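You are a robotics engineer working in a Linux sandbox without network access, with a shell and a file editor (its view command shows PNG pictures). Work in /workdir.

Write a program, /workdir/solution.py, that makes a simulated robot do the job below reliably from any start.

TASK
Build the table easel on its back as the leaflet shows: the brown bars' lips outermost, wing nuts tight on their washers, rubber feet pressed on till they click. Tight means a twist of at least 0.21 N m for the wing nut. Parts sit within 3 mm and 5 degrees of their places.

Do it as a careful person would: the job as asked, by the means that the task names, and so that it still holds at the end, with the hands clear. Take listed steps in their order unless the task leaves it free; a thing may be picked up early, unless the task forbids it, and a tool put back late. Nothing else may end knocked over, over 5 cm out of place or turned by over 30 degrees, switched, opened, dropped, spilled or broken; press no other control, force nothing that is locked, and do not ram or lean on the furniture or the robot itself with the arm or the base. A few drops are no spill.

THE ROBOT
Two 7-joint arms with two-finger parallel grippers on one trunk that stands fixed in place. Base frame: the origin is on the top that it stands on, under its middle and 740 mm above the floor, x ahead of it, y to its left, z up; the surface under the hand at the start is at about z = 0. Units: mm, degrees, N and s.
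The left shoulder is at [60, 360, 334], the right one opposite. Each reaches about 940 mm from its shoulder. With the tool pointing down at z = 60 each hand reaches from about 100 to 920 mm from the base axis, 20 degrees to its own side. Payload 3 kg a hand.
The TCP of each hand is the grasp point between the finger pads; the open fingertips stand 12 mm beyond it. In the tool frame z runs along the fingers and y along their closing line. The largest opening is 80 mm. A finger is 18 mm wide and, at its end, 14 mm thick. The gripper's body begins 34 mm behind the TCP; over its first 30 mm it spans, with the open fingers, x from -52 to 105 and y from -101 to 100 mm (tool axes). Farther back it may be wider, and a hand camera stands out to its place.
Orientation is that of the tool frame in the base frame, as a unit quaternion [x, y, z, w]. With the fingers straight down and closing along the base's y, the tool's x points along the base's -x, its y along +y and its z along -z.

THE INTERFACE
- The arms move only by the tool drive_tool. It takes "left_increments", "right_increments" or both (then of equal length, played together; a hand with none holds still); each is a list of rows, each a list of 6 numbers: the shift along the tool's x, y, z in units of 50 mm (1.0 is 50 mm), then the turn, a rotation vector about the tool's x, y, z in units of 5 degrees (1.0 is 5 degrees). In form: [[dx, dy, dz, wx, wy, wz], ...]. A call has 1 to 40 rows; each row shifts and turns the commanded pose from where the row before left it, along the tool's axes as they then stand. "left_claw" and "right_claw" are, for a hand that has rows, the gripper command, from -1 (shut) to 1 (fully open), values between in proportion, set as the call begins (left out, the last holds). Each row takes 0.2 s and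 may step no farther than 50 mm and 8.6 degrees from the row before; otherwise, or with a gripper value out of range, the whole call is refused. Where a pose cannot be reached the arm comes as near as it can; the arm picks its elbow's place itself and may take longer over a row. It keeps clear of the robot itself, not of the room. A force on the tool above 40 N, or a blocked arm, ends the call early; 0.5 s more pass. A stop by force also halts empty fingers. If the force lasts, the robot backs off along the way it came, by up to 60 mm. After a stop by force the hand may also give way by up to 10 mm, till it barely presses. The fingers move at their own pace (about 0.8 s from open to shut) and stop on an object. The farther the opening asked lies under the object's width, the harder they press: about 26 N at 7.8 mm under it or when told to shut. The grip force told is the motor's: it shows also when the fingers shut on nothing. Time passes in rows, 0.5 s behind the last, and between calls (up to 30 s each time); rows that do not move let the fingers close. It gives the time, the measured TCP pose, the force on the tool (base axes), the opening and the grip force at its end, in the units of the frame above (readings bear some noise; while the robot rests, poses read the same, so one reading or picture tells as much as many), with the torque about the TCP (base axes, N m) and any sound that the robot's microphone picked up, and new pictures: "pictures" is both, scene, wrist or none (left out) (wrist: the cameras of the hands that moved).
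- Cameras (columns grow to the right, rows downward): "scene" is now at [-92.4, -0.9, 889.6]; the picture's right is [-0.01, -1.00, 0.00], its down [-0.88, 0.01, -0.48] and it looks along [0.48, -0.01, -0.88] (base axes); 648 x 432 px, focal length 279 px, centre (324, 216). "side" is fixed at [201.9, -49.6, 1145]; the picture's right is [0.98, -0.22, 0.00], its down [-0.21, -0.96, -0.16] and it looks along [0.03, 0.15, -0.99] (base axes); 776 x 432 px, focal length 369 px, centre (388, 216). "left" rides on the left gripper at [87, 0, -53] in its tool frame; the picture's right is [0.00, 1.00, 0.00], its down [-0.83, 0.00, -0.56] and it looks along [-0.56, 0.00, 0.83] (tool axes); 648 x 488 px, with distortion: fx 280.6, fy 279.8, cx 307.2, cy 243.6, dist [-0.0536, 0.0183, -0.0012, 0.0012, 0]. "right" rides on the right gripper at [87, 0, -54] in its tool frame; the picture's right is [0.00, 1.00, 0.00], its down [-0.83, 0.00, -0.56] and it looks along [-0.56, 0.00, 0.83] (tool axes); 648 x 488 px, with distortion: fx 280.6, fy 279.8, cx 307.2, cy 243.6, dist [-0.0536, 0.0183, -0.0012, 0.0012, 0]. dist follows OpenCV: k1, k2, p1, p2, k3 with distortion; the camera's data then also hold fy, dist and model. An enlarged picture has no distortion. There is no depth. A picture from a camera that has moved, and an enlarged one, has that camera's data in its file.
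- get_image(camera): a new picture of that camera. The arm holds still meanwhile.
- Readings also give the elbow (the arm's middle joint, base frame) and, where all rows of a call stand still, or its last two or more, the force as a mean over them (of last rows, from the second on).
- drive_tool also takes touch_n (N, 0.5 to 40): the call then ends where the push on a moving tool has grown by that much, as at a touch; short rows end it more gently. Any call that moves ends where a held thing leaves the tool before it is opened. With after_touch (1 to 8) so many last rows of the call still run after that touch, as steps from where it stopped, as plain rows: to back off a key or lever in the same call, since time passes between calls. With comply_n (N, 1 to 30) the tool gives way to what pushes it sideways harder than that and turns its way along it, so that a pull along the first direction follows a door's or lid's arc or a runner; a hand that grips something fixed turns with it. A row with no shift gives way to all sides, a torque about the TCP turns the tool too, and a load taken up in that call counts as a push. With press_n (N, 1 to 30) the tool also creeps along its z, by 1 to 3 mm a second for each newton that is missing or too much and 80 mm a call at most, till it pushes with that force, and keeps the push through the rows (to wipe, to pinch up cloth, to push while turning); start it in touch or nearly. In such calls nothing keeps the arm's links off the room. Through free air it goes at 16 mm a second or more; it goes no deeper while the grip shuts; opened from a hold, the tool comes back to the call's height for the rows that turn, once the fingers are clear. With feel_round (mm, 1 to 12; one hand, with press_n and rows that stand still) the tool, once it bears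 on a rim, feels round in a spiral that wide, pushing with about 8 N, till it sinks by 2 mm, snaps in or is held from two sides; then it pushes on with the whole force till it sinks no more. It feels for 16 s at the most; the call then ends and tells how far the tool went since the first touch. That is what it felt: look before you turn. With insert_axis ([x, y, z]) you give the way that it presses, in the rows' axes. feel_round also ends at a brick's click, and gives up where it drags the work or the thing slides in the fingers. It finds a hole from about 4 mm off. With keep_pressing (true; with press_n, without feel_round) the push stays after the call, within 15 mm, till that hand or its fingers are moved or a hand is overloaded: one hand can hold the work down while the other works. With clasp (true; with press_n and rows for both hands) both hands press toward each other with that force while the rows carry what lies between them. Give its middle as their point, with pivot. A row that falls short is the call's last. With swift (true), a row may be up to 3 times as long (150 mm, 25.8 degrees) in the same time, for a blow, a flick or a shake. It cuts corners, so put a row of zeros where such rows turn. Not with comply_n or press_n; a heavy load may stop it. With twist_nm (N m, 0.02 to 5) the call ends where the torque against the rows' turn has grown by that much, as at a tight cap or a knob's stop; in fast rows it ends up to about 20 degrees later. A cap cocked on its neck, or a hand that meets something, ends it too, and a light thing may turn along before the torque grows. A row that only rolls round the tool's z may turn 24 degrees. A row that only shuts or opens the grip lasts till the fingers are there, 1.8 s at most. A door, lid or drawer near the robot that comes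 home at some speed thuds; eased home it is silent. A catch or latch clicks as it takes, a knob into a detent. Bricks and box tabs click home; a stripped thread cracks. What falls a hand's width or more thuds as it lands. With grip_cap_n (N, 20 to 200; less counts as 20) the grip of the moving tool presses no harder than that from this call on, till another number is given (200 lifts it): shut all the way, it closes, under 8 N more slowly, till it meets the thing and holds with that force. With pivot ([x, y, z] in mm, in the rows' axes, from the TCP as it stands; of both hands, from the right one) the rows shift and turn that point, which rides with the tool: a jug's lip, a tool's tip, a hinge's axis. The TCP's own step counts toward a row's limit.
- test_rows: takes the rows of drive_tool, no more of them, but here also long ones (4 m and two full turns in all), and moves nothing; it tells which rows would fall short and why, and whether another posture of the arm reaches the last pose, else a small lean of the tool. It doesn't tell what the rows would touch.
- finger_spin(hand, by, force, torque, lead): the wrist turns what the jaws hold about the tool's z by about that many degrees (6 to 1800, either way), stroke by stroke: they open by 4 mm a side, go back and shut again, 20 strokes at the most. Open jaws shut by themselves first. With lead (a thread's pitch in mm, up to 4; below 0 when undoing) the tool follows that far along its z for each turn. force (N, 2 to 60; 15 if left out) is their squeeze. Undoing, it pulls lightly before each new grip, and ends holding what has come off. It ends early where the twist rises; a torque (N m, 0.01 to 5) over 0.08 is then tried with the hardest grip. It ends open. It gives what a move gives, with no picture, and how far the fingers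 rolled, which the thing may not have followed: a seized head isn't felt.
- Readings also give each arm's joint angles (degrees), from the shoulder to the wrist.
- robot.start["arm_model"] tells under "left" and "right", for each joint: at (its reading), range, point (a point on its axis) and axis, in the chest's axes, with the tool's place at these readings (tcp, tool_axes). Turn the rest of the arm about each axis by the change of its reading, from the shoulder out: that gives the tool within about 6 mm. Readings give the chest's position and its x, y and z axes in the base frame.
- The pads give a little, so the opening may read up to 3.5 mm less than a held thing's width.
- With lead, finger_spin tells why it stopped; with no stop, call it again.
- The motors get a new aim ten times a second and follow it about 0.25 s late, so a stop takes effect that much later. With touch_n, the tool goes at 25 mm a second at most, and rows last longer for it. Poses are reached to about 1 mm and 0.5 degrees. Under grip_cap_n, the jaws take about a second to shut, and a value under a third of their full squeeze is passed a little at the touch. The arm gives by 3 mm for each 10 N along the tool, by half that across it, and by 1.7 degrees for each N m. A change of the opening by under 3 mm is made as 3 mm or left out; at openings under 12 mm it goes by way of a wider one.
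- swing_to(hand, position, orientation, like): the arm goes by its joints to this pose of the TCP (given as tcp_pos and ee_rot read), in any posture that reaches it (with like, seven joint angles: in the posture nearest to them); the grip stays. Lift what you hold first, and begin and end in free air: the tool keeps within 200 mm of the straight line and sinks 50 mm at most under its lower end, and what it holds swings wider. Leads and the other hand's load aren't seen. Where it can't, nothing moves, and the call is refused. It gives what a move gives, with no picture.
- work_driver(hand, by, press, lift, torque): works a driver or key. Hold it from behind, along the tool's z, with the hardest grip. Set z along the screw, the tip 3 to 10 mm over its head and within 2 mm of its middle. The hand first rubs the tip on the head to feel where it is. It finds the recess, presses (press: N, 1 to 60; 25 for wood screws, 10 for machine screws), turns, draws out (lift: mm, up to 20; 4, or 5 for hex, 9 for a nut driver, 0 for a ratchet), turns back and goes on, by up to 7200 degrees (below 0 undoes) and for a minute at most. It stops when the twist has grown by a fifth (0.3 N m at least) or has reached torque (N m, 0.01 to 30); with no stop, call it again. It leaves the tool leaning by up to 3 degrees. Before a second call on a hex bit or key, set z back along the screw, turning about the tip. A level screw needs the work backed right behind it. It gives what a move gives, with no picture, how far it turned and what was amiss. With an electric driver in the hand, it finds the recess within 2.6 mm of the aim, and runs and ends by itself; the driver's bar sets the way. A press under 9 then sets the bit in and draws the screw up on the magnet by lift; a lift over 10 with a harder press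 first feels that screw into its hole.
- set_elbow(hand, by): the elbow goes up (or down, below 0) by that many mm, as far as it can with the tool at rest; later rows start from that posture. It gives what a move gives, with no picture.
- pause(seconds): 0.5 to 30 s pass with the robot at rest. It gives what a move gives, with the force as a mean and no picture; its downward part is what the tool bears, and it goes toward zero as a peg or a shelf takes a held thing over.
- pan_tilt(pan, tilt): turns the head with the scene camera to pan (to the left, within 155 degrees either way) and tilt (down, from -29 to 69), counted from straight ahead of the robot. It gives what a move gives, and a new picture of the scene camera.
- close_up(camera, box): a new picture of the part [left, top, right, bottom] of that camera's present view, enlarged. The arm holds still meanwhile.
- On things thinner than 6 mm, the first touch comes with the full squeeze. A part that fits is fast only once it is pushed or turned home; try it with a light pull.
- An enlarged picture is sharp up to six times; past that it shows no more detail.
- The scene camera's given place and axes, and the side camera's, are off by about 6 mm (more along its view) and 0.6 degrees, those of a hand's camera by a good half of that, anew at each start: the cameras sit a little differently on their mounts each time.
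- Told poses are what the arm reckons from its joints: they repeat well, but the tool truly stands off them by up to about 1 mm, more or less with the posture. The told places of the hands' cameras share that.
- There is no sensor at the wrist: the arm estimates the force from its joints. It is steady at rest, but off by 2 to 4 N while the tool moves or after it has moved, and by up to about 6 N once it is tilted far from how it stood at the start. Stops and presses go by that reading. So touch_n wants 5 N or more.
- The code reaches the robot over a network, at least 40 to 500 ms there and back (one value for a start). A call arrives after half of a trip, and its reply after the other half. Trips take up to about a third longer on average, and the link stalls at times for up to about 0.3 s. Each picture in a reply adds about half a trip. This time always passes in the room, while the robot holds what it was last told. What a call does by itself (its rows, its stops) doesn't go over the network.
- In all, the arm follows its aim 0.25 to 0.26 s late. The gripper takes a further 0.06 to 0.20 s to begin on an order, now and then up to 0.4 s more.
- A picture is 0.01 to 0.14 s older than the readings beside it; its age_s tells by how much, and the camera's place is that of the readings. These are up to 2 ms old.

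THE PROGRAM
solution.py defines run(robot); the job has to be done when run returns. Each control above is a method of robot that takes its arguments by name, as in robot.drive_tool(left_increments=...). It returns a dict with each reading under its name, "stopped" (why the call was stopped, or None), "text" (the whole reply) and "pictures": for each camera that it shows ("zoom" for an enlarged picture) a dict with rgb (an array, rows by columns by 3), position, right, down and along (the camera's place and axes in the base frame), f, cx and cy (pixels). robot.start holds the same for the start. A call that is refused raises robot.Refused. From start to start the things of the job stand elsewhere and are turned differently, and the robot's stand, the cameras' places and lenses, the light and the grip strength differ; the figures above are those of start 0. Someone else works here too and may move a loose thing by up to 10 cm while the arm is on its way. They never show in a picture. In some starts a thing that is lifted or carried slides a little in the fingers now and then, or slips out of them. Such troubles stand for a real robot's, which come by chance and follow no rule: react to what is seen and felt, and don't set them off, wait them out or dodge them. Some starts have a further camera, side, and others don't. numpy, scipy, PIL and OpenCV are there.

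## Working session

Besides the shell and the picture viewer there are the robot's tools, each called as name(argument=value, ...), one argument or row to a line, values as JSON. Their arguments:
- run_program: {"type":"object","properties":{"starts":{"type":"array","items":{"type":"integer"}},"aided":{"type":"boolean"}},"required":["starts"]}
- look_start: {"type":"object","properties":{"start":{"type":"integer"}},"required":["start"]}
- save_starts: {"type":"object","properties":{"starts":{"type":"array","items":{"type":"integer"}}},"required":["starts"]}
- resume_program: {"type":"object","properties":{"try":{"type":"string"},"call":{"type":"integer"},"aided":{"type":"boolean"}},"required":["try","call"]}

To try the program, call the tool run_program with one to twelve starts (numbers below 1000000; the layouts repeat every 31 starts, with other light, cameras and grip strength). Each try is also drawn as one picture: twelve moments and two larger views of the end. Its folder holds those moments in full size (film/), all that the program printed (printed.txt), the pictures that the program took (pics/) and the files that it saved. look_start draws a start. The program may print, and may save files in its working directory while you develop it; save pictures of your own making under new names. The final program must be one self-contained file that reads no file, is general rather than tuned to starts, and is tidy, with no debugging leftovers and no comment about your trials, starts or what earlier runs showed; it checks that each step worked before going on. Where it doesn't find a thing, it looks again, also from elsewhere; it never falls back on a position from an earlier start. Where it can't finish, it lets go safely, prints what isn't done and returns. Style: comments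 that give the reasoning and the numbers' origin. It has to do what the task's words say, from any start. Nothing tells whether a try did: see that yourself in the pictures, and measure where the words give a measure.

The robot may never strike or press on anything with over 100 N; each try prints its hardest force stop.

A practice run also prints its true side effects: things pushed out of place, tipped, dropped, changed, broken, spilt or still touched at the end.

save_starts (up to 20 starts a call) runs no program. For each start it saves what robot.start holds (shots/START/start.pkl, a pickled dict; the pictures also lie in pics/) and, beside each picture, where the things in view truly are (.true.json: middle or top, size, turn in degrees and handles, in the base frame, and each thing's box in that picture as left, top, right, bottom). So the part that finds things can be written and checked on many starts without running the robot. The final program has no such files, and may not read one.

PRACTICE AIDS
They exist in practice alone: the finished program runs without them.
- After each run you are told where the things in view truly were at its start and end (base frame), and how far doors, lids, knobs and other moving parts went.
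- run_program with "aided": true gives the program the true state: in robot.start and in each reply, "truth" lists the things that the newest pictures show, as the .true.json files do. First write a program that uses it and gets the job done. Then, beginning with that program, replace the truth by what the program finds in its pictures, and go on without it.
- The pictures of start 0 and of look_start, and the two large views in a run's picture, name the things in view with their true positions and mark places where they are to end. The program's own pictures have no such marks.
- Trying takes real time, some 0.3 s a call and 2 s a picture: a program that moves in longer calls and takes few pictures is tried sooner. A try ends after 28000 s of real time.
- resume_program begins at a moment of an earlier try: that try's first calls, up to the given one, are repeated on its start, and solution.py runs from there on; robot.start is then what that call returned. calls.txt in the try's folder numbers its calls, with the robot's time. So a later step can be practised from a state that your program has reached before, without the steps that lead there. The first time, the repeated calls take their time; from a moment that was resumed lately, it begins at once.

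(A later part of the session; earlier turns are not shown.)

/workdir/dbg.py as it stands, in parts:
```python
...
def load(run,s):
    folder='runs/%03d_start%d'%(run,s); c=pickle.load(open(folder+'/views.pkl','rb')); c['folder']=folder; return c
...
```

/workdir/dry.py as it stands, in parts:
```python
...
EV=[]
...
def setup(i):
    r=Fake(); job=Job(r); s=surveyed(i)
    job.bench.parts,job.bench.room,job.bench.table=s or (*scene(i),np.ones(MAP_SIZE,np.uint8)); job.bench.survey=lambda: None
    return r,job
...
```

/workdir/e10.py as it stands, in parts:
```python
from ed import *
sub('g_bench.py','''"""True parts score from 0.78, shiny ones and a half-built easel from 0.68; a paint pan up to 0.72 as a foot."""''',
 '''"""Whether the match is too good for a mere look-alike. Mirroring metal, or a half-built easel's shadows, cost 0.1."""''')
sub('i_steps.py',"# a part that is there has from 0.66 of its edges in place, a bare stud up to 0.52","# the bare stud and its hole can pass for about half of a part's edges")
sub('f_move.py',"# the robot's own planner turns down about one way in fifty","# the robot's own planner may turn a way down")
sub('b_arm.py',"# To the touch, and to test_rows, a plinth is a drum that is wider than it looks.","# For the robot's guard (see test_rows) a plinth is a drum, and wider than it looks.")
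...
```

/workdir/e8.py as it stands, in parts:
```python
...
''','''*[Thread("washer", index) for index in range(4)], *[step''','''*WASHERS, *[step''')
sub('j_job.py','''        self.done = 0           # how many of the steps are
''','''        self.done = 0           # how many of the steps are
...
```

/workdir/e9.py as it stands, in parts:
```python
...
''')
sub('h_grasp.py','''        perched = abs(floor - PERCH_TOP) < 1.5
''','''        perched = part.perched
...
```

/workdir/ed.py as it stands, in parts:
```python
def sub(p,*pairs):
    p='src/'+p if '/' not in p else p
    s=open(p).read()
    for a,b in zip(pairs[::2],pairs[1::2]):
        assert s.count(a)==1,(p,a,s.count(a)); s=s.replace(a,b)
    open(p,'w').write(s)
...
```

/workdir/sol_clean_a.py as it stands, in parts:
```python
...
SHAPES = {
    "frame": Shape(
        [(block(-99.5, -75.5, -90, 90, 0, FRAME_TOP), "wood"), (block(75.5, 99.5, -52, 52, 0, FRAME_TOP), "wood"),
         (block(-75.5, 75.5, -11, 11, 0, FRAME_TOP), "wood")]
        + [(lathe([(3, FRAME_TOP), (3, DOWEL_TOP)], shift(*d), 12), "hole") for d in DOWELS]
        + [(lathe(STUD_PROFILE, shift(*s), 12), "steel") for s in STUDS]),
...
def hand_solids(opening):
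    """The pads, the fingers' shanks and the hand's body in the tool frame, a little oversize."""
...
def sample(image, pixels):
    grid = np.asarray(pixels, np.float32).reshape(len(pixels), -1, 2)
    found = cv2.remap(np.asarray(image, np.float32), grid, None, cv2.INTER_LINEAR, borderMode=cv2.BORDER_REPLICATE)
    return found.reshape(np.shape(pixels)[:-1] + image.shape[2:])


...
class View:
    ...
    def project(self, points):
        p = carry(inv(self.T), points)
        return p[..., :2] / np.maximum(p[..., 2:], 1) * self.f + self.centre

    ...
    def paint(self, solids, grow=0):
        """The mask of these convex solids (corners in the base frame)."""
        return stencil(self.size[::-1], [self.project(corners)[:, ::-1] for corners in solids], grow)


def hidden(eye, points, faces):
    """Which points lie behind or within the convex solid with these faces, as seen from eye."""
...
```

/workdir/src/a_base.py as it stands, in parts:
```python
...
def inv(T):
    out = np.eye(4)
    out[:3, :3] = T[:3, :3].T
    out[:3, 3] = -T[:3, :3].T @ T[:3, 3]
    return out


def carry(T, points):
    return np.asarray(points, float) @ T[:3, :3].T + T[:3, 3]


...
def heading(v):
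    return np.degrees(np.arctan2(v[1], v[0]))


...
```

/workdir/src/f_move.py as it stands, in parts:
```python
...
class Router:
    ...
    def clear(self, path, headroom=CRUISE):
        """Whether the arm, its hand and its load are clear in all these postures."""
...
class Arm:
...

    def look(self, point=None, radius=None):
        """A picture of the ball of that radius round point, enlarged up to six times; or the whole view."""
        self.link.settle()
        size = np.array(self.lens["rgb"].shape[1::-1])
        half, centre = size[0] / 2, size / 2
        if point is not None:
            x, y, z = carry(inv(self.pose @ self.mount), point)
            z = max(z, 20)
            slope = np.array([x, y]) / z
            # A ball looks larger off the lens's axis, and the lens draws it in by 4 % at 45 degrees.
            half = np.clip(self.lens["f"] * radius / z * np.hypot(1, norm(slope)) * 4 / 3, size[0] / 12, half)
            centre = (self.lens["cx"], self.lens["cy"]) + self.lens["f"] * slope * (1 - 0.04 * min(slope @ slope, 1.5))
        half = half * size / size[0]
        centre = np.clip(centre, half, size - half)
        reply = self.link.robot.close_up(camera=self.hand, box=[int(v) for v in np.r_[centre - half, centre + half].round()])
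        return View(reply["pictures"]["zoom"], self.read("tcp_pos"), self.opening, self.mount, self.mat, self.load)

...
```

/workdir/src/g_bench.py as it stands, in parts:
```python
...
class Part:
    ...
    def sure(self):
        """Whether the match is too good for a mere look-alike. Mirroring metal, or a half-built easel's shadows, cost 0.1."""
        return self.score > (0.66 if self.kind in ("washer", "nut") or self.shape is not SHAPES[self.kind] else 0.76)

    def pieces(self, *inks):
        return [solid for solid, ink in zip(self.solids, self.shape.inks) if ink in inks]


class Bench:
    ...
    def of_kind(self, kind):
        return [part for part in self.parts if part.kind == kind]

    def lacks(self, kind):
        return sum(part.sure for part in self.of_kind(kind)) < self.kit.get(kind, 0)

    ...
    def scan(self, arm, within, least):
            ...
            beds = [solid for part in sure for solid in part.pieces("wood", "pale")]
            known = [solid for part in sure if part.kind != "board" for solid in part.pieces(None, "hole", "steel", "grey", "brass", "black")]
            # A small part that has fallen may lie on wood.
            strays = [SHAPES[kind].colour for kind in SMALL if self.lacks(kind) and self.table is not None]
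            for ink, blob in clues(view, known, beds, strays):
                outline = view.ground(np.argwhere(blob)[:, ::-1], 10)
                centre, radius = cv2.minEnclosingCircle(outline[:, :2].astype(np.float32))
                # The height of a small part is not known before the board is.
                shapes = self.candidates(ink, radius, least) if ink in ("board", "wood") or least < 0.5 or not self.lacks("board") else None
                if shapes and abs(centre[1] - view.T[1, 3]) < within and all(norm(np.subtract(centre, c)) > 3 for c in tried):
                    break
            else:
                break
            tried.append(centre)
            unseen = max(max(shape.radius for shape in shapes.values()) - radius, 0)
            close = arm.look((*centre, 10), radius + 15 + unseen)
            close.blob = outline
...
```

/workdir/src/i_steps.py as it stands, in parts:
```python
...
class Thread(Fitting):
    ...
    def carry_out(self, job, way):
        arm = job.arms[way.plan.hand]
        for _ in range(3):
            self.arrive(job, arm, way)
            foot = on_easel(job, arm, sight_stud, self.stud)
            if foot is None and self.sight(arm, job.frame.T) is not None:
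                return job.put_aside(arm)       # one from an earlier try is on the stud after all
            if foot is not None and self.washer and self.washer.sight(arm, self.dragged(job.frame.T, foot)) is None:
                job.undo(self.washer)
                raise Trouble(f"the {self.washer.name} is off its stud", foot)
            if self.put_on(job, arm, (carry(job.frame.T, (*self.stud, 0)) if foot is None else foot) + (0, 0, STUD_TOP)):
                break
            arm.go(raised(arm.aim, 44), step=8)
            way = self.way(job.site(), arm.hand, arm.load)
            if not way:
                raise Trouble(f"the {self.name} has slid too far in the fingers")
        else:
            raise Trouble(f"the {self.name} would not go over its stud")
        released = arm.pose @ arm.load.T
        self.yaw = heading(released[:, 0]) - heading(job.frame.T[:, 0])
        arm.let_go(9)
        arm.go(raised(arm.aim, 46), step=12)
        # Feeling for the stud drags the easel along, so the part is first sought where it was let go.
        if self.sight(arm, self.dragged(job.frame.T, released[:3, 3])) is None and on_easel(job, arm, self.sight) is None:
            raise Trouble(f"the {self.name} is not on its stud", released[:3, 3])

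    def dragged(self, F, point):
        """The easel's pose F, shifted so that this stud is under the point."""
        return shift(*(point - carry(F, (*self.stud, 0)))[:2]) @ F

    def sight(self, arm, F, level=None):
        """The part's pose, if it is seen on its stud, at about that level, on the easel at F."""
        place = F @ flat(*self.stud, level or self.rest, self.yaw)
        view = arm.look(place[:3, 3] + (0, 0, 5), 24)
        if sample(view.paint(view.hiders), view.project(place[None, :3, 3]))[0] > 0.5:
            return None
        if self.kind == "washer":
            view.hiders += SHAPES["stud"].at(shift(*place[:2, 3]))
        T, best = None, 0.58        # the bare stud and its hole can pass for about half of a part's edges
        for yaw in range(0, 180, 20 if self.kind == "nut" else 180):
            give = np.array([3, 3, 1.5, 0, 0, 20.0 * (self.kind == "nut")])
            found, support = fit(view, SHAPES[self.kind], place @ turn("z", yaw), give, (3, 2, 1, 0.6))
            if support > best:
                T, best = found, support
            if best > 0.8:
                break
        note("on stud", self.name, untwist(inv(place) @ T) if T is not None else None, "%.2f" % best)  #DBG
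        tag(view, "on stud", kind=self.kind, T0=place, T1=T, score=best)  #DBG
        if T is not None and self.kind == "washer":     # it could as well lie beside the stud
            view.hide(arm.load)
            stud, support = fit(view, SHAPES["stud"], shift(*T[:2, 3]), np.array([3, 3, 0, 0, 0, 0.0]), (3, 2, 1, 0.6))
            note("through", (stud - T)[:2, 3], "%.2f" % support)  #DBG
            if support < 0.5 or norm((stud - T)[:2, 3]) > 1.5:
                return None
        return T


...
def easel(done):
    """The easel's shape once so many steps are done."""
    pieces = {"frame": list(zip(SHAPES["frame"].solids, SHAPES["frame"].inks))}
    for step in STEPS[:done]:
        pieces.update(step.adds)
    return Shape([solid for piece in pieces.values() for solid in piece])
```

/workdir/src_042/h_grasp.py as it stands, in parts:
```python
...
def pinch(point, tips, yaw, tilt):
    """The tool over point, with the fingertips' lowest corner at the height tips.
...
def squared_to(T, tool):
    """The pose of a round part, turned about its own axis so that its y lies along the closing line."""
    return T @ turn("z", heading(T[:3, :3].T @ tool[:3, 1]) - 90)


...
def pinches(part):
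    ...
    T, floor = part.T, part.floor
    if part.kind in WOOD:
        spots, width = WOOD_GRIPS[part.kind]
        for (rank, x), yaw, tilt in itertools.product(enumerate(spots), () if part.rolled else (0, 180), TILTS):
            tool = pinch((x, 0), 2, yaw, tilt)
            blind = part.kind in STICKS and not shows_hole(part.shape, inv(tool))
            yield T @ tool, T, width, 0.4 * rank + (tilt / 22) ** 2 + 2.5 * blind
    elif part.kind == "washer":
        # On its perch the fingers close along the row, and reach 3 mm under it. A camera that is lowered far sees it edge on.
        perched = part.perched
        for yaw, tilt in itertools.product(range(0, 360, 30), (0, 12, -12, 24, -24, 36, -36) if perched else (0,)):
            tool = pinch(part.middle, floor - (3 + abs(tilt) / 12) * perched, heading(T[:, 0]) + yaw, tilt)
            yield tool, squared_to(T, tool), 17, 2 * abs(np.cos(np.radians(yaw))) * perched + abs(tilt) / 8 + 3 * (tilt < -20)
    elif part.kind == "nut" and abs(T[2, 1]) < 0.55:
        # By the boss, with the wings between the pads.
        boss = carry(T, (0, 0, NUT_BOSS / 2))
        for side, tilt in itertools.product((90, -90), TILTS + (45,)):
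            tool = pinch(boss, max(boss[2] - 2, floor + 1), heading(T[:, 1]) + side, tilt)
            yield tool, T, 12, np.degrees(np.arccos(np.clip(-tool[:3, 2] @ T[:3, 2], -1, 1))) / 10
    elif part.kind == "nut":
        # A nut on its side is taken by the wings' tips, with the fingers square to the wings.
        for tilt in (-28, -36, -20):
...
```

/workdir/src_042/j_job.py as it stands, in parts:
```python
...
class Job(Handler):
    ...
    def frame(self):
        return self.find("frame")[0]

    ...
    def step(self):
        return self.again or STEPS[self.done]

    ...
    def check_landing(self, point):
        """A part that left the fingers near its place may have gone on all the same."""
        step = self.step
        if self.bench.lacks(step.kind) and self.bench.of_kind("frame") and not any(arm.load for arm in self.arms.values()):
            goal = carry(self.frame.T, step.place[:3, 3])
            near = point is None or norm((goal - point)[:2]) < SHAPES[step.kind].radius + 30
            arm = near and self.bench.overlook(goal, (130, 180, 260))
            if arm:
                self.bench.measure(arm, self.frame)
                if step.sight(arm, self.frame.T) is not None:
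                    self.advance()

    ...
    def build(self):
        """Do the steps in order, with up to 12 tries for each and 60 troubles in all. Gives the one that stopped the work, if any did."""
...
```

```bash
cd /workdir; for a in 042_start1011 035_start236 036_start267 035_start227 040_start295 040_start301; do echo "== $a"; grep -E "washer|grip|TROUBLE|board" runs/$a/log.txt | grep -vE "in hand|on stud|STEP" | sed -e 's/  */ /g' | awk '/fetch washer|move washer/{f=1} f&&n<16{print;n++}' | cut -c1-130; done
```

```text
== 042_start1011
255 318 fetch washer 1 left [ 174.74 -115.61 17.8 ] costs 0.0 0.3 0.1
264 344 seen ['washer'] [ 175. -116. 18.] 15 washer 0.88 0 [ 174.36 -116.48 17. ] 0
268 349 grip 16.8 13.5 20.5 [ 0.54 0.58 -0.8 ]
285 368 fetch washer 2 left [ 189.8 -165.68 17.8 ] costs 1.5 0.3 2.8
290 376 seen ['washer'] [ 190. -166. 18.] 15 washer 0.89 0 [ 189.1 -166.4 17. ] 0
294 380 grip 16.7 13.5 20.5 [ 1.4 0.1 -1.11]
311 398 fetch washer 3 left [ 205.24 -215.59 17.8 ] costs 1.5 0.3 0.2
316 404 seen ['washer'] [ 205. -216. 18.] 15 washer 0.88 0 [ 204.37 -215.78 17. ] 0
320 408 grip 16.7 13.5 20.5 [ 0.13 -0.72 -0.11]
337 426 fetch washer 4 left [ 220.47 -265.28 17.8 ] costs 2.5 0.3 0.2
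342 432 seen ['washer'] [ 220. -265. 18.] 15 washer 0.88 0 [ 219.68 -265.44 17. ] 0
346 436 grip 15.7 13.5 20.5 [ 0.32 -0.46 0.09]
370 475 grip 21.7 18.5 25.5 [-0.49 0.57 0. ]
391 502 grip 12.1 8.5 15.5 [ 0.25 0.69 -0.3 ]
420 540 grip 19.3 15 22 [ 0.75 -0.03 -0.4 ]
489 715 grip 21.7 18.5 25.5 [-0.2 0.03 -0.1 ]
== 035_start236
299 370 fetch washer 1 left [ 176.32 -115.86 17.8 ] costs 0.0 0.3 0.1
306 387 seen ['washer'] [ 176. -116. 18.] 15 washer 0.85 0 [ 173.62 -116.72 17. ] 0
310 392 grip 16.7 13.5 20.5 [ 0.58 0.22 -0.2 ]
327 412 fetch washer 2 left [ 191.36 -165.5 17.8 ] costs 1.5 0.3 2.9
332 418 seen ['washer'] [ 191. -166. 18.] 15 washer 0.88 0 [ 188.76 -166.55 17. ] 0
336 423 grip 16.7 13.5 20.5 [-0.96 0.75 -0.31]
353 442 fetch washer 3 left [ 206.44 -215.03 17.8 ] costs 1.5 0.3 0.2
358 448 seen ['washer'] [ 206. -215. 18.] 15 washer 0.89 0 [ 204.02 -216.16 17. ] 0
362 454 grip 16.7 13.5 20.5 [-0.22 0.06 -1.21]
379 472 fetch washer 4 left [ 221.51 -264.78 17.8 ] costs 2.5 0.3 0.2
384 477 seen ['washer'] [ 222. -265. 18.] 15 washer 0.87 0 [ 219.59 -265.79 17. ] 0
388 482 grip 15.7 13.5 20.5 [-0.49 0.39 -0.71]
414 516 grip 21.7 18.5 25.5 [-0.2 1.28 -0.4 ]
435 542 grip 12.1 8.5 15.5 [-0.65 0.25 -1. ]
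462 577 grip 19.2 15 22 [ 0.42 -0.24 -0.7 ]
527 744 grip 21.6 18.5 25.5 [-0.08 -0.5 -0.3 ]
== 036_start267
260 377 fetch washer 1 left [ 173. -117.48 17.8 ] costs 0.0 0.3 0.1
267 396 seen ['washer'] [ 173. -117. 18.] 15 washer 0.86 0 [ 174.39 -116.6 17. ] 0
271 402 grip 16.9 13.5 20.5 [ 0.11 -0.4 -0.1 ]
288 425 fetch washer 2 left [ 188.27 -167.21 17.8 ] costs 1.5 0.3 2.9
293 433 seen ['washer'] [ 188. -167. 18.] 15 washer 0.87 0 [ 189.35 -166.35 17. ] 0
297 439 grip 16.9 13.5 20.5 [-0.95 0.05 -0.61]
312 458 fetch washer 3 left [ 203.55 -216.96 17.8 ] costs 1.5 0.3 0.2
317 465 seen ['washer'] [ 204. -217. 18.] 15 washer 0.83 0 [ 204.56 -216.07 17. ] 0
321 470 grip 16.9 13.5 20.5 [ 1.14 0.27 -1.11]
336 489 fetch washer 4 left [ 218.85 -266.81 17.8 ] costs 2.5 0.3 0.2
341 496 seen ['washer'] [ 219. -267. 18.] 15 washer 0.84 0 [ 220.02 -265.72 17. ] 0
345 501 grip 15.8 13.5 20.5 [ 0.38 0.02 -0.41]
374 544 grip 21.6 18.5 25.5 [ 0.03 -0.21 -0.9 ]
395 578 grip 12.2 8.5 15.5 [ 0.69 0.16 -1.4 ]
422 637 grip 19.4 15 22 [ 0.41 -0.12 0.3 ]
490 819 grip 21.6 18.5 25.5 [-0.17 -0.15 -0.5 ]
== 035_start227
274 356 fetch washer 1 left [ 237.95 -191.2 17.8 ] costs 0.0 0.3 0.1
279 363 seen ['washer'] [ 238. -191. 18.] 15 washer 0.9 0 [ 237.95 -189.44 17. ] 0
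283 367 grip 16.7 13.5 20.5 [-0.05 -0.46 -1. ]
300 387 fetch washer 2 left [ 241.32 -243.15 17.8 ] costs 0.0 0.3 3.6
305 394 seen ['washer'] [ 241. -243. 18.] 15 washer 0.89 0 [ 241.19 -241.45 17. ] 0
309 399 grip 16.7 13.5 20.5 [ 0.51 -0.15 0. ]
326 423 fetch washer 3 left [ 244.69 -295.15 17.8 ] costs 1.0 0.3 0.2
331 430 seen ['washer'] [ 245. -295. 18.] 15 washer 0.89 0 [ 244.71 -293.08 17. ] 0
335 434 grip 15.5 13.5 20.5 [-0.81 0.08 0.2 ]
352 455 fetch washer 4 left [ 248. -347.15 17.8 ] costs 1.5 1.0 0.3
357 462 seen ['washer'] [ 248. -347. 18.] 15 washer 0.89 0 [ 233.83 -345.85 17. ] 0
361 467 grip 15.8 13.5 20.5 [ 0.07 0.35 -0.31]
390 512 grip 11.5 8.5 15.5 [-0.21 -0.11 1.4 ]
413 542 grip 19.2 15 22 [-0.35 0.12 -0.5 ]
485 726 grip 21.7 18.5 25.5 [-0.05 0.29 -0.5 ]
504 754 TROUBLE the nut was not where it had been
== 040_start295
280 457 fetch washer 1 left [ 243.45 -141.78 17.8 ] costs 0.0 0.3 0.1
287 473 seen ['washer'] [ 243. -142. 18.] 15 washer 0.87 0 [ 242.35 -142.12 17. ] 0
291 479 grip 16.6 13.5 20.5 [ 0.65 0.12 -0.2 ]
306 499 fetch washer 2 left [ 243.49 -193.77 17.8 ] costs 0.0 0.3 5.2
311 510 seen ['washer'] [ 243. -194. 18.] 15 washer 0.87 0 [ 242.35 -193.94 17. ] 0
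315 516 grip 16.6 13.5 20.5 [ 0.15 0.14 -0.7 ]
332 537 TROUBLE the left arm fell short or met something
338 547 set down washer [ 0.17 -0.02 0.5 ]
342 552 seen ['washer'] [418. 197. 1.] 15 washer 0.82 0 [417.11 196.92 0. ] 0
342 552 fetch washer 2 right [417.11 196.92 0.8 ] costs 0.0 0.2 0.2
349 567 seen ['washer'] [417. 197. 1.] 15 washer 0.85 0 [417.27 197.35 -0. ] 0
354 574 grip 15.6 13.5 20.5 [0.13 0.15 0.3 ]
371 597 fetch washer 3 left [ 243.5 -245.84 17.8 ] costs 0.0 0.3 0.2
378 616 seen ['washer'] [ 243. -246. 18.] 15 washer 0.87 0 [ 242.13 -245.69 17. ] 0
382 621 grip 16.6 13.5 20.5 [ 0.87 -0.41 -0.7 ]
399 645 fetch washer 4 left [ 243.44 -297.61 17.8 ] costs 1.0 0.3 4.7
== 040_start301
274 379 fetch washer 1 left [ 237.14 -297.01 17.8 ] costs 2.5 0.5 0.7
281 396 seen ['washer'] [ 237. -297. 18.] 15 washer 0.91 0 [ 237.5 -295.95 17. ] 0
285 403 grip 15.9 13.5 20.5 [-0.8 -0.15 -0.41]
302 424 fetch washer 2 left [ 237.78 -349.22 17.8 ] costs 2.5 0.6 0.8
312 440 seen ['washer'] [ 238. -349. 18.] 15 washer 0.9 0 [ 242.68 -348.28 17. ] 0
316 446 grip 15.6 13.5 20.5 [-0.18 0.18 -0.71]
334 468 fetch washer 3 left [ 238.86 -401.05 17.8 ] costs 1.7 4.8 0.2
370 518 TROUBLE the left arm found no way
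370 518 fetch washer 3 left [ 238.86 -401.05 17.8 ] costs 2.5 2.6 0.9
375 525 TROUBLE the washer was not where it had been
387 541 seen ['board'] [ 303. -371. 10.] 68 board 0.74 0 [ 303.71 -371.45 0. ] 0
388 541 seen ['washer'] [ 257. -398. 10.] 13 washer 0.82 0 [ 256.68 -398.5 17. ] 0
389 541 seen ['washer'] [ 258. -451. 10.] 13 washer 0.83 0 [ 257.83 -449.7 17. ] 0
396 550 seen ['board'] [ 304. -370. 10.] 68 board 0.74 0 [ 303.76 -370.23 0. ] 0
403 558 seen ['board'] [ 304. -372. 10.] 68 board 0.7 0 [ 304.19 -371.35 0. ] 0
404 558 fetch washer 3 left [ 256.68 -398.5 17.8 ] costs 1.7 3.6 0.2
```

View /workdir/runs/042_start1011/film.png

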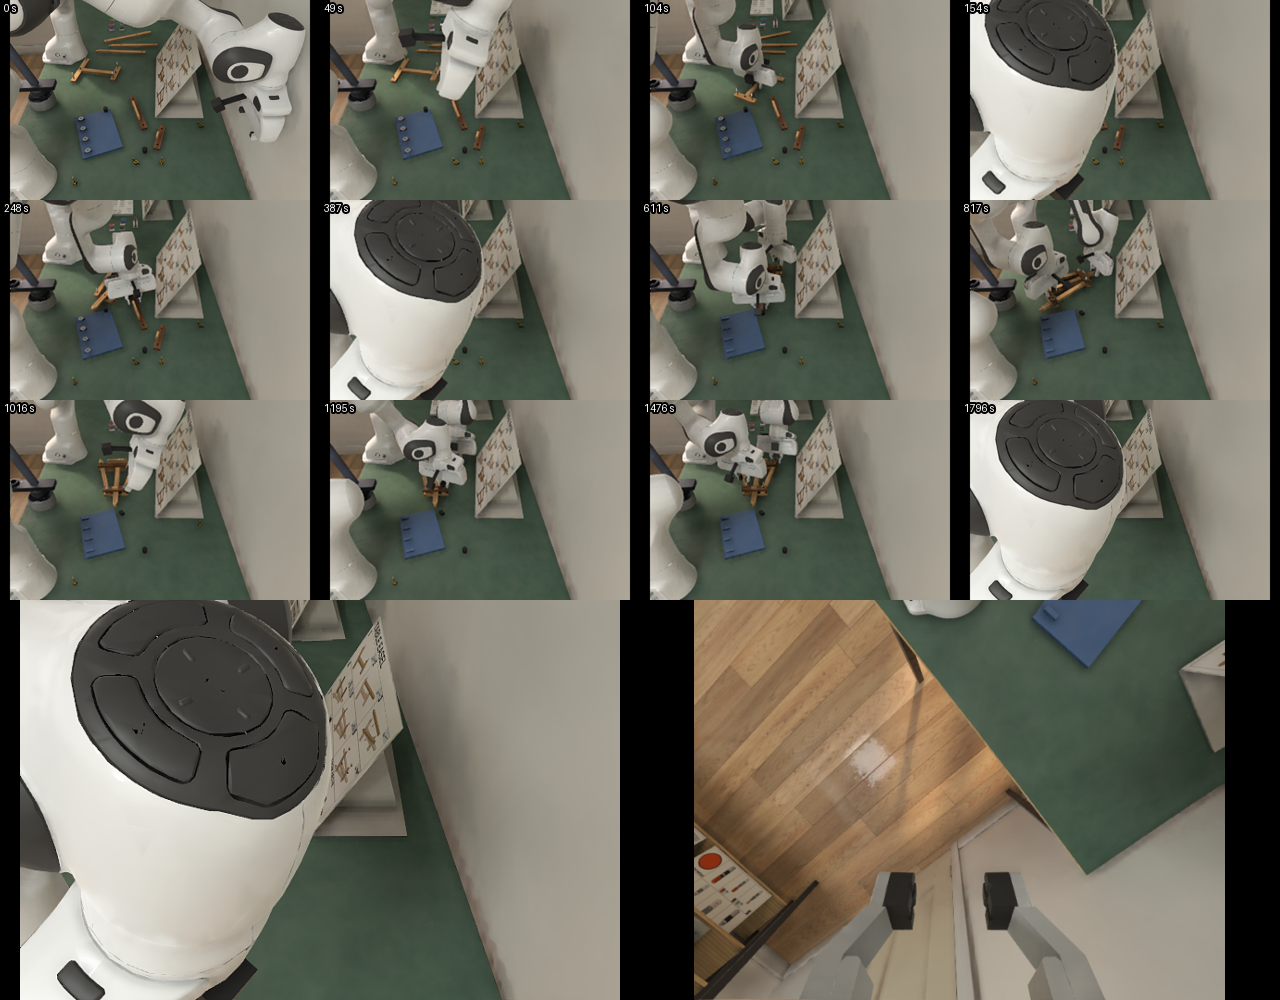

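```bash
cd /workdir; grep -h "fetch washer" runs/03[4-9]*/log.txt runs/04[02]*/log.txt | grep "17.8" | sed -E 's/.*costs ([0-9.]+) .*/\1/' | sort -n | uniq -c; grep -n "passed its limit" runs/042_start1001/spy.txt | cut -c1-330; n=$(grep "passed its limit" runs/042_start1001/spy.txt | head -1 | cut -d' ' -f1); ./sp 042 1001 $((n-6)) $((n+3)) 250; ./lg 042 1001 $((n-25)) $((n+12)); for a in 035_start236 036_start267; do grep "'foot'" runs/$a/log.txt | awk '$0~/foot 0.[89]/' | sed 's/  */ /g' | cut -c1-110 | head -6; done; cat dry.py
```

```text
    122 0.0
     12 1.0
     45 1.5
      3 1.7
     27 2.5
     12 3.0
      1 3.2
      6 4.0
      3 4.5
1008:1008 1492.0 drive_tool {'touch_n': 6, 'left_increments': '6x'} | l p[453.4, 405.0, 12.4] F[-0.2, 1.3, 1.1] M[-0.18, -0.06, -0.03] o11.5 q[-14, 22, 4, 153, -15, 5, -131] left joints allow a turn about the tool's z of: [120.0, -310.0] / stops so far: 1, the hardest at 40 N / stopped in row 5 (left hand): the force on the tool
1002 1483.9 {left_claw: -1,left: 1x} | l p[447.9,351.3,12.6] F[0.1,2.4,0] M[-0.32,-0.08,0.1] o11.5 q[-4,22,2,154,-12,4,-104] 
1003 1485.7 {left: 6x} | l p[447.3,350.8,75.2] F[1.8,1.7,0.7] M[-0.06,0.14,-0.06] o11.5 q[-10,8,10,158,-6,14,-109] 
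1004 1485.7 test_rows {left: 4x} | l pNone FNone MNone oNone q[] every row is in reach
1005 1487.4 {left: 4x} | l p[453.5,405.6,74.9] F[0.4,2.2,0.5] M[-0.18,-0.19,0.16] o11.5 q[-20,9,12,156,-7,15,-137] 
1006 1488.2 {left: 1x} | l p[453.3,405.1,47.6] F[-0.7,2.8,0.5] M[-0.33,-0.14,0.08] o11.5 q[-18,15,9,155,-11,10,-134] 
1007 1490.5 {touch_n: 7,left: 8x} | l p[453.7,405,17.2] F[-0.4,2.5,-0.5] M[-0.24,-0.19,0.14] o11.5 q[-15,21,5,153,-14,6,-131] 
1008 1492.0 {touch_n: 6,left: 6x} | l p[453.4,405,12.4] F[-0.2,1.3,1.1] M[-0.18,-0.06,-0.03] o11.5 q[-14,22,4,153,-15,5,-131]  / stops so far: 1,the hardest at 40 N / stopped in row 5 (left hand): the force on the tool passed its limit at 40 N (the r
1009 1493.0 {left_claw: -0.36,left: 1x} | l p[453.4,405.1,12.4] F[-0.4,1.3,1.4] M[-0.17,-0.08,-0.03] o25.5 q[-14,22,4,153,-15,5,-131]  / stops so far: 1,the hardest at 40 N
1010 1494.8 {left: 6x} | l p[453.4,405.1,95.9] F[0.6,2.3,0.4] M[-0.26,-0.01,0.14] o25.5 q[-23,5,16,157,-4,18,-139]  / stops so far: 1,the hardest at 40 N
1011 1496.0 pause {seconds: 0.6} stops so far: 1,the hardest at 40 N
983 1454 in hand frame [0.48 0.03 0.71 0.07 0.57 0.17] 0.72
989 1463 set down frame [0.57 0.13 0.37]
993 1467 locate frame 0.60 [0.69 0.41 0]
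993 1467 move nut left [453.4 405.22 0] 0.0 makeshift 23/0 slack 0
998 1478 seen ['nut'] [451 350 9] 15 nut 0.88 0 [447.83 351.09 -0] 0
1002 1484 grip 11.5 0.5 26.5 [0.07 0.21 -0.4]
1008 1492 set down nut [-0.16 -0.38 -0.2]
1012 1496 seen ['nut'] [453 405 9] 15 nut 0.89 0 [452.72 404.09 -0] 0
1012 1496 fetch nut 3 left [452.72 404.09 8.85] costs 0.0 0.0 0.1
1017 1504 seen ['nut'] [453 404 9] 15 nut 0.87 0 [452.84 404.44 -0] 0
48 49 seen ['foot'] [261. -71. 10.] 14 foot 0.95 0 [262.94 -71.6 0. ] 0
53 49 seen ['foot'] [ 415. -272. 10.] 13 foot 0.96 0 [ 416.38 -272.9 0. ] 0
695 1048 seen ['foot'] [283. -71. 10.] 13 foot 0.87 0 [282.7 -73.07 0. ] 0
41 43 seen ['foot'] [ 414. -274. 10.] 13 foot 0.97 0 [ 414.12 -274.05 0. ] 0
42 43 seen ['foot'] [263. -74. 10.] 12 foot 0.97 0 [263.87 -76.06 9. ] 0
786 1433 seen ['foot'] [333. -71. 10.] 13 foot 0.96 87 [342.87 -71.01 8.05] -178
788 1433 seen ['foot'] [ 415. -274. 10.] 13 foot 0.98 0 [ 414.35 -273.71 0. ] 0
904 1697 seen ['foot'] [333. -71. 9.] 15 foot 0.97 87 [343.51 -71.47 8.05] -178
918 1718 seen ['foot'] [387. -63. 9.] 15 foot 0.94 87 [395.17 -55.52 8.05] -135
import dbg,sys,lay,traceback
from dbg import *
EV=[]
def nt(*a,level=1):
    if a[0] in('fetch','move','TROUBLE'): EV.append(a)
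dbg.note=nt
class Fake:
    class Refused(Exception): pass
    def __init__(s):
        s.q={h:parked_posture(h) for h in HANDS}; s.o={h:80. for h in HANDS}; s.start=s.reply(); s.start['pictures']={h:None for h in HANDS}; s.n=dict(rows=0,swing=0)
    def reply(s,text=''):
        r=dict(stopped=None,text=text)
        for h in HANDS:
            T=link_frames(h,s.q[h])[0,7]; r.update({h+'_tcp_pos':T[:3,3],h+'_ee_rot':Rotation.from_matrix(T[:3,:3]).as_quat(),h+'_joint angles':(s.q[h]-ZERO[h])*SIGN[h],h+'_opening':s.o[h]})
        return r
    def pause(s,**k): return s.reply()
    def test_rows(s,**k): return dict(text='')
    def drive_tool(s,**k):
        h='left' if 'left_increments' in k else 'right'; T=link_frames(h,s.q[h])[0,7]; P=[]
        for r in k[h+'_increments']: T=T@twist(np.array(r)*(50,50,50,5,5,5)); P.append(T)
        p=glide(h,s.q[h],P+[T,T]); s.n['rows']+=len(P)
        if h+'_claw' in k: s.o[h]=max((k[h+'_claw']+1)*40,15)
        if ((p[-1]<RANGE[:,0])|(p[-1]>RANGE[:,1])).any():
            EV.append(('TROUBLE','limit %s %s'%(s.q[h].round(),p[-2].round()))); q=s.q[h]
            for B in P:
                Q=solve_arm(h,B)
                if not len(Q) or abs(Q-q).max(1).min()>40: s.q[h]=q; return s.reply('out of reach')
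                q=Q[abs(Q-q).max(1).argmin()]
            p=[q]
        s.q[h]=p[-1]; return s.reply()
    def swing_to(s,hand,like,**k): s.q[hand]=np.array(like)*SIGN[hand]+ZERO[hand]; s.n['swing']+=1; return s.reply()
Bench.locate=lambda *a: None
Bench.measure=lambda *a: None
Arm.look=lambda *a: None
Arm.measure_load=lambda s,*a: (s.load.T,1.0)
Bench.search=lambda *a: None
def close_on(self,arm,tool,*a): arm.go(tool); arm.grip(0)
Handler.close_on=close_on
def simple(self,job,way):
    arm=job.arms[way.plan.hand]
    if isinstance(self,Tighten):
        h=job.hold(job.frame,way.holder); plan=next(iter(self.strokes(job.site(),arm.hand,h.q)),None)
        if not plan: raise Trouble('no room to turn')
        arm.travel(job.bench.space(),plan); arm.go(*plan.poses[1:]); h.let_go(); h.rise(56); EV.append(('fetch','T',arm.hand,0,'%.1f %.1f'%(plan.cost,way.holder.cost))); return
    arm.travel(job.bench.space(),way.plan)
    if way.holder: arm.anchored=True; h=job.hold(job.frame,*assorted([way.holder,*holders(job.site(),way.plan,self.spots)]))
    arm.go(*way.plan.poses[1:]); arm.let_go(); arm.rise(55)
    if way.holder: h.let_go(); h.rise(56)
for c in (Lay,Thread,Tighten,Press): c.carry_out=simple
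def surveyed(i):
    for f in sorted(glob.glob('runs/*/views.pkl'),reverse=True):
        if int(f.split('start')[1].split('/')[0])%31==i and int(f[5:8])>=28:
            e=pickle.load(open(f,'rb'))['extra']
            if e:
                H=e['heights']; old=int(f[5:8])<34
                if old: H=H*(1-footprint(ROBOT_FEET,12)); e['tall'][0]=e['tall'][0]+(0,0,0,15)
                P=[Part(k,SHAPES[k],T,sc) for k,T,sc in e['parts']]
                if int(f[5:8])<35:
                    H[(GRID[...,0]>560)&(GRID[...,1]<200)]=0
                    for p in P:
                        if p.kind in('nut','foot') and p.floor<1 and any((abs(carry(inv(b.T),p.middle)[:2])<(100,70)).all() for b in P if b.kind=='board'): p.T=raised(p.T,9)
                        if p.kind=='washer' and p.floor>5: p.T[2,3]=17
                return P,Space(H.repeat(4,0).repeat(4,1),e['tall']).plus(ROBOT_FEET),e['table'].repeat(4,0).repeat(4,1)
def setup(i):
    r=Fake(); job=Job(r); s=surveyed(i)
    job.bench.parts,job.bench.room,job.bench.table=s or (*scene(i),np.ones(MAP_SIZE,np.uint8)); job.bench.survey=lambda: None
    return r,job
def scene(i):
    tr=lay.truth(i); parts=[]; tall=[np.array([(-1,0,0,710.)])]
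    for t in tr:
        k=t['name'].split()[-1]; c=np.array(t['centre']); yaw=t['yaw']
        if k=='leaflet': tall.append(ConvexHull(carry(flat(*c[:2],0,yaw+90 if np.cos(np.radians(yaw+90))>0 else yaw-90)@shift(-96.5),TENT)).equations)
        if k not in KIND: continue
        r=np.eye(4)
        if k=='nut' and t['tilt']>30: r=RESTS[k][1 if t['tilt']>80 else 2]
        if k=='foot' and t['tilt']>30: r=RESTS[k][1]
        if k=='leg': yaw-=0
        z={'washer':17,'board':0}.get(k,9 if k in('nut','foot') and c[2]>15 else 0)
        parts.append(Part(k,SHAPES[k],flat(*c[:2],z,yaw+180*(k=='ledge'))@SHAPES[k].resting(r)))
    W=[p for p in parts if p.kind=='washer']; parts=[p for p in parts if p.kind!='board']
    if len(W)<4: W=[Part('washer',SHAPES['washer'],flat(242,y,17,90)) for y in(-92,-144,-196,-248)]; parts=[p for p in parts if p.kind!='washer']+W; EV.append(('madeup',))
    m=np.mean([w.T[:3,3] for w in W],0); parts.append(Part('board',SHAPES['board'],flat(*m[:2],0,heading(W[0].T[:,0])+180)@shift(0,48)))
    for k,n in(('nut',4),('foot',2)):
        for j in range(n-sum(p.kind==k for p in parts)): parts.append(Part(k,SHAPES[k],flat(420+40*j,m[1]-200-50*(k=='nut'),0))); EV.append(('madeup',))
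    if len(tall)==1: tall.append(ConvexHull(carry(flat(485,max([m[1]+250]+[p.middle[1]+270 for p in parts if p.middle[0]>440 and p.kind in('nut','bar','foot','ledge') and p.middle[1]<m[1]+250])),TENT)).equations)
    my=[p for p in parts if p.kind=='mast'][0].middle[1]
    room=Space(None,tall).plus([np.array(block(215,320,my+45,my+200,0,22))]+[lathe([(75,0),(75,60)],shift(45,y)) for y in(360,-360)])
    return parts,room
if __name__=='__main__':
  for i in map(int,sys.argv[1:]):
    EV.clear(); t0=time.time(); r,job=setup(i)
    try: tr=job.build(); job.stand_back()
    except Exception: tr=' '.join(traceback.format_exc().splitlines()[-3:])
    print(i,'done',job.done,tr,'cpu %.0f'%(time.time()-t0),r.n,' '.join({'fetch':lambda a:a[2][0]+('' if max(map(float,a[4].replace("costs","").split()[-2:]))<4 else "!"),'move':lambda a:'[%s %s %d,%d,%d%s]'%(a[1],a[2][0],*a[3][:2],a[4],' '+a[5] if len(a)>5 and a[5] else ''),'TROUBLE':lambda a:'<%s>'%a[1],'madeup':lambda a:'?'}[a[0]](a) for a in EV),flush=True)
def state(run,s,upto,done):
    """The job as it stood at call upto, from the last sightings before that."""
    c=load(run,s); e=c['extra']; r=Fake(); job=Job(r); B=job.bench; B.survey=lambda: None
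    B.room=Space(e['heights'].repeat(4,0).repeat(4,1),e['tall']).plus(ROBOT_FEET); B.table=e['table'].repeat(4,0).repeat(4,1)
    B.parts=[Part(k,SHAPES[k],T,sc) for k,T,sc in e['parts']]
    for _ in range(done): job.advance()
    last={}
    for d in c['views']:
        if d['n']<=upto and d['name'] in('locate','clue') and d.get('kind') and d['score']>0.55: last[d['kind']]=d['T1']
    job.frame.T=last['frame']
    return r,job,last
```

```bash
cd /workdir; cat > e11.py <<'EOF'
from ed import *
sub('h_grasp.py','''        # On its perch the fingers close along the row, and reach 3 mm under it. A camera that is lowered far sees it edge on.
        perched = part.perched
        for yaw, tilt in itertools.product(range(0, 360, 30), (0, 12, -12, 24, -24, 36, -36) if perched else (0,)):
            tool = pinch(part.middle, floor - (3 + abs(tilt) / 12) * perched, heading(T[:, 0]) + yaw, tilt)
            yield tool, squared_to(T, tool), 17, 2 * abs(np.cos(np.radians(yaw))) * perched + abs(tilt) / 8 + 3 * (tilt < -20)
''','''        # On its perch the fingers reach 3 mm under it. They close along the row: past 15 degrees off that line they also
        # squeeze the perch, and turn the board by the rest. A camera that is lowered far sees the washer edge on.
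        perched = part.perched
        offs, tilts = ((0, 15, -15, 30, -30), (0, 12, -12, 24, -24, 36, -36)) if perched else (range(0, 180, 30), (0,))
        for side, off, tilt in itertools.product((90, 270), offs, tilts):
            tool = pinch(part.middle, floor - (3 + abs(tilt) / 12) * perched, heading(T[:, 0]) + side + off, tilt)
            yield tool, squared_to(T, tool), 17, abs(off / 17) ** 3 * perched + abs(tilt) / 8 + 3 * (tilt < -20)
''')
sub('f_move.py','''    def look(self, point=None, radius=None):''','''    def hides(self, point):
        """Whether the hand or its load is between its camera and this point."""
        solids = hand_solids(self.opening) + (self.load.solids if self.load else [])
        return any(hidden(self.mount[:3, 3], carry(inv(self.pose), [point]), ConvexHull(solid).equations)[0] for solid in solids)

    def look(self, point=None, radius=None):''')
sub('i_steps.py','''        view = arm.look(place[:3, 3] + (0, 0, 5), 24)
        if sample(view.paint(view.hiders), view.project(place[None, :3, 3]))[0] > 0.5:
            return None
''','''        if arm.hides(place[:3, 3]):
            return None
        view = arm.look(place[:3, 3] + (0, 0, 5), 24)
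''','''            if foot is not None and self.washer and self.washer.sight(arm, self.dragged(job.frame.T, foot)) is None:
''','''            if foot is not None and self.washer and self.washer.is_off(arm, self.dragged(job.frame.T, foot)):
''','''    def sight(self, arm, F, level=None):
''','''    def is_off(self, arm, F):
        """Whether the part's place on the easel at F is in view, and the part is not there."""
        return not arm.hides(carry(F, self.place[:3, 3])) and self.sight(arm, F) is None

    def sight(self, arm, F, level=None):
''')
sub('j_job.py','''        step = self.step
        if self.bench.lacks(step.kind) and self.bench.of_kind("frame") and not any(arm.load for arm in self.arms.values()):
''','''        step, held = self.step, [arm.load.kind for arm in self.arms.values() if arm.load]
        if self.bench.lacks(step.kind) and self.bench.of_kind("frame") and step.kind not in held:
''')
sub('g_bench.py','''        """Whether the match is too good for a mere look-alike. Mirroring metal, or a half-built easel's shadows, cost 0.1."""
        return self.score > (0.66 if self.kind in ("washer", "nut") or self.shape is not SHAPES[self.kind] else 0.76)
''','''        """Whether the match is too good for a mere look-alike.

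        Mirroring metal costs about 0.1 of the score, and so do the parts and shadows on the board or on a half-built easel.
        """
        return self.score > (0.66 if self.kind in ("washer", "nut", "board") or self.shape is not SHAPES[self.kind] else 0.76)
''','''least < 0.5 or not self.lacks("board") else None''','''least < 0.5 or self.of_kind("board") else None''')
EOF
python e11.py; python build.py
cat > dryw.py <<'EOF'
from dry import *
import dry
for i in map(int,sys.argv[1:]):
    EV.clear(); t0=time.time(); r,job=setup(i)
    do=job.do
    def d(step):
        if job.done>=9: raise KeyboardInterrupt
        do(step)
    job.do=d
    try: tr=job.build()
    except KeyboardInterrupt: tr=None
    except Exception: tr=' '.join(traceback.format_exc().splitlines()[-3:])
    print(i,'done',job.done,tr,'cpu %.0f'%(time.time()-t0),' '.join({'fetch':lambda a:a[2][0]+('('+a[4][6:]+')' if 'washer' in a[1] else ''),'move':lambda a:'[%s %s %d,%d,%d%s]'%(a[1],a[2][0],*a[3][:2],a[4],' '+a[5] if len(a)>5 and a[5] else ''),'TROUBLE':lambda a:'<%s>'%a[1],'madeup':lambda a:'?'}[a[0]](a) for a in EV),flush=True)
EOF
(OMP_NUM_THREADS=1 timeout 560 python dryw.py 19 2 22 10 16 15 18 21 23 25 27 29 1 3 5 7 > d0.txt 2>&1 &) ; OMP_NUM_THREADS=1 timeout 560 python dryw.py 0 4 6 8 9 11 12 13 14 17 20 24 26 28 30 > d1.txt 2>&1; cat d0.txt d1.txt | grep -v NOYAW | cut -c1-330
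```

```text
19 done 9 None cpu 16 [frame r 300,80,-120] l r l r r l(0.0 0.3 0.1) l(1.5 0.3 3.0) l(1.5 0.3 0.2) l(3.0 0.4 0.2)
2 done 0   File "<string>", line 597, in fit   File "<string>", line 522, in find_edges AttributeError: 'NoneType' object has no attribute 'T' cpu 2 [frame r 300,120,180] <no mast is to be seen>
22 done 9 None cpu 12 r r r r [bar r 437,-381,45 makeshift 24/0 slack 0] r l(2.2 0.4 0.7) l(5.2 1.3 0.9) l(2.2 3.2 0.9) r(4.5 1.3 0.1)
10 done 9 None cpu 18 [frame r 275,40,-149] l l l r l l(0.0 0.3 0.1) l(0.0 0.3 3.4) l(0.7 0.3 0.2) l(1.5 1.0 0.3)
16 done 9 None cpu 51 [frame r 300,160,-30] l r l r [bar r 391,-50,0 makeshift 24/54 slack 0] l [frame l 425,400,-120] l(0.0 0.3 0.0) l(0.0 0.3 0.0) l(0.0 0.3 0.0) l(3.0 0.5 0.1)
15 done 9 None cpu 38 [frame r 325,240,180] l [frame r 225,120,-59] r l [frame r 250,160,90] r r [frame r 350,360,-120] l(0.0 0.3 0.0) l(1.5 0.3 1.2) l(1.5 0.3 1.1) [frame r 250,160,-120] l(1.5 0.3 2.4)
18 done 9 None cpu 24 [frame l 300,-360,59] l l [frame l 450,0,180] r r r r(0.0 0.3 0.9) r(0.0 0.2 0.1) r(0.0 0.2 0.1) r(0.0 0.3 0.1)
21 done 9 None cpu 13 l l l r r [frame l 300,0,-59] r(4.5 0.2 0.2) r(1.5 3.0 0.3) r(1.5 3.2 0.1) r(0.0 0.2 0.1)
23 done 9 None cpu 22 l r [frame r 250,80,0] l r r [frame r 325,0,-59] l(0.0 0.3 0.1) l(0.0 0.3 0.3) l(0.0 0.3 0.1) l(0.0 0.9 0.2)
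25 done 9 None cpu 60 l [frame r 350,360,-149] r [frame l 275,80,-90] [leg r 370,343,45 makeshift 18/20 slack 0] l r r [frame l 425,400,-120] l(0.0 0.3 0.0) l(0.0 0.3 0.0) l(2.2 0.3 0.0) l(3.7 2.3 0.1)
27 done 9 None cpu 21 [frame r 275,40,-149] l r r r l l(0.0 0.3 0.1) l(0.0 0.3 3.4) l(2.2 0.4 0.2) l(5.2 1.4 0.2)
29 done 9 None cpu 15 [frame l 450,0,180] r r r r r r(0.0 0.2 0.9) r(0.0 0.2 0.1) r(0.0 0.2 0.1) r(0.0 0.3 0.1)
1 done 9 None cpu 17 [frame l 350,160,180] r l r [ledge r 371,-121,90 makeshift 8/36 slack 0] r r r(4.5 0.5 0.3) r(3.0 1.5 0.2) r(1.5 1.8 0.8) r(0.0 2.2 0.3)
0 done 9 None cpu 13 [frame r 275,40,-90] l r l r r l(0.0 0.3 0.1) l(1.5 0.3 4.0) l(0.0 0.3 0.2) l(2.2 0.4 0.3)
4 done 9 None cpu 14 [frame l 475,80,180] l l l r r r(1.5 5.4 0.5) r(1.5 1.7 0.1) r(0.0 0.3 0.1) r(0.0 0.3 0.9)
6 done 9 None cpu 38 [frame r 225,80,-90] l l l [frame l 325,400,-149] l [frame l 225,120,-120] l [frame r 425,-240,119] l(3.0 0.4 0.9) l(1.5 0.3 2.1) l(0.0 0.3 0.2) l(0.0 0.3 0.2)
8 done 9 None cpu 17 [frame r 300,40,-90] l l l r r l(0.0 0.3 0.1) l(3.0 0.4 0.5) l(2.2 0.3 0.5) l(2.2 0.9 0.2)
9 done 9 None cpu 42 [frame r 300,120,-59] l l l r r [frame l 450,400,-149] l(1.5 0.3 0.2) l(0.0 0.3 0.0) l(0.0 0.3 2.3) l(2.2 0.4 1.2)
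11 done 9 None cpu 22 [frame r 200,-40,-30] l r [frame l 300,-40,180] r r r r(0.0 0.2 0.1) r(0.7 0.8 0.1) r(1.5 0.3 0.3) r(0.0 0.3 0.2)
12 done 9 None cpu 13 l r r r [bar r 425,-274,90 makeshift 24/0 slack 6] r l(0.0 0.3 0.2) l(0.0 0.3 0.1) l(1.5 0.3 0.4) l(3.0 0.4 0.3)
13 done 9 None cpu 16 [frame l 450,200,180] l l l r r r(3.0 1.5 0.6) r(1.5 4.7 1.3) r(1.5 3.9 0.5) r(0.0 2.9 0.5)
14 done 9 None cpu 22 [frame r 275,40,-120] l r l [ledge l 326,342,-90 makeshift 8/0 slack 6] r r l(0.0 0.3 0.1) l(1.5 0.3 2.1) l(0.0 0.3 0.2) l(0.0 1.2 0.3)
17 done 9 None cpu 16 l [frame l 450,0,180] r r r r r(0.0 0.2 0.9) r(0.0 0.2 0.1) r(0.0 0.2 0.1) r(0.0 0.3 0.1)
20 done 9 None cpu 13 [frame r 250,-40,-59] l l l r l l(0.0 0.3 0.2) l(0.0 0.3 0.3) l(2.2 0.4 0.2) l(3.7 2.8 0.5)
24 done 9 None cpu 43 l [frame r 325,160,-59] r l r r [frame r 275,80,-149] l(0.0 0.2 0.1) l(0.0 0.3 5.2) l(0.0 0.3 0.2) l(0.0 0.3 4.7)
26 done 9 None cpu 17 [frame l 275,-160,-120] l l l r [frame l 300,0,-120] r r(4.5 0.3 1.0) r(2.2 2.9 0.3) r(1.5 0.5 0.4) r(0.0 0.2 1.0)
28 done 9 None cpu 15 l r r r [bar l 376,113,45 makeshift 24/0 slack 0] r [frame r 325,0,-59] l(0.0 0.3 0.1) l(0.0 0.3 0.3) l(2.2 0.4 0.2) l(3.7 2.9 0.4)
30 done 9 None cpu 26 l l l r l [frame r 300,80,180] l(0.0 0.3 0.1) l(0.0 0.3 0.1) l(0.7 0.3 0.4) l(1.5 1.3 1.7)
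```

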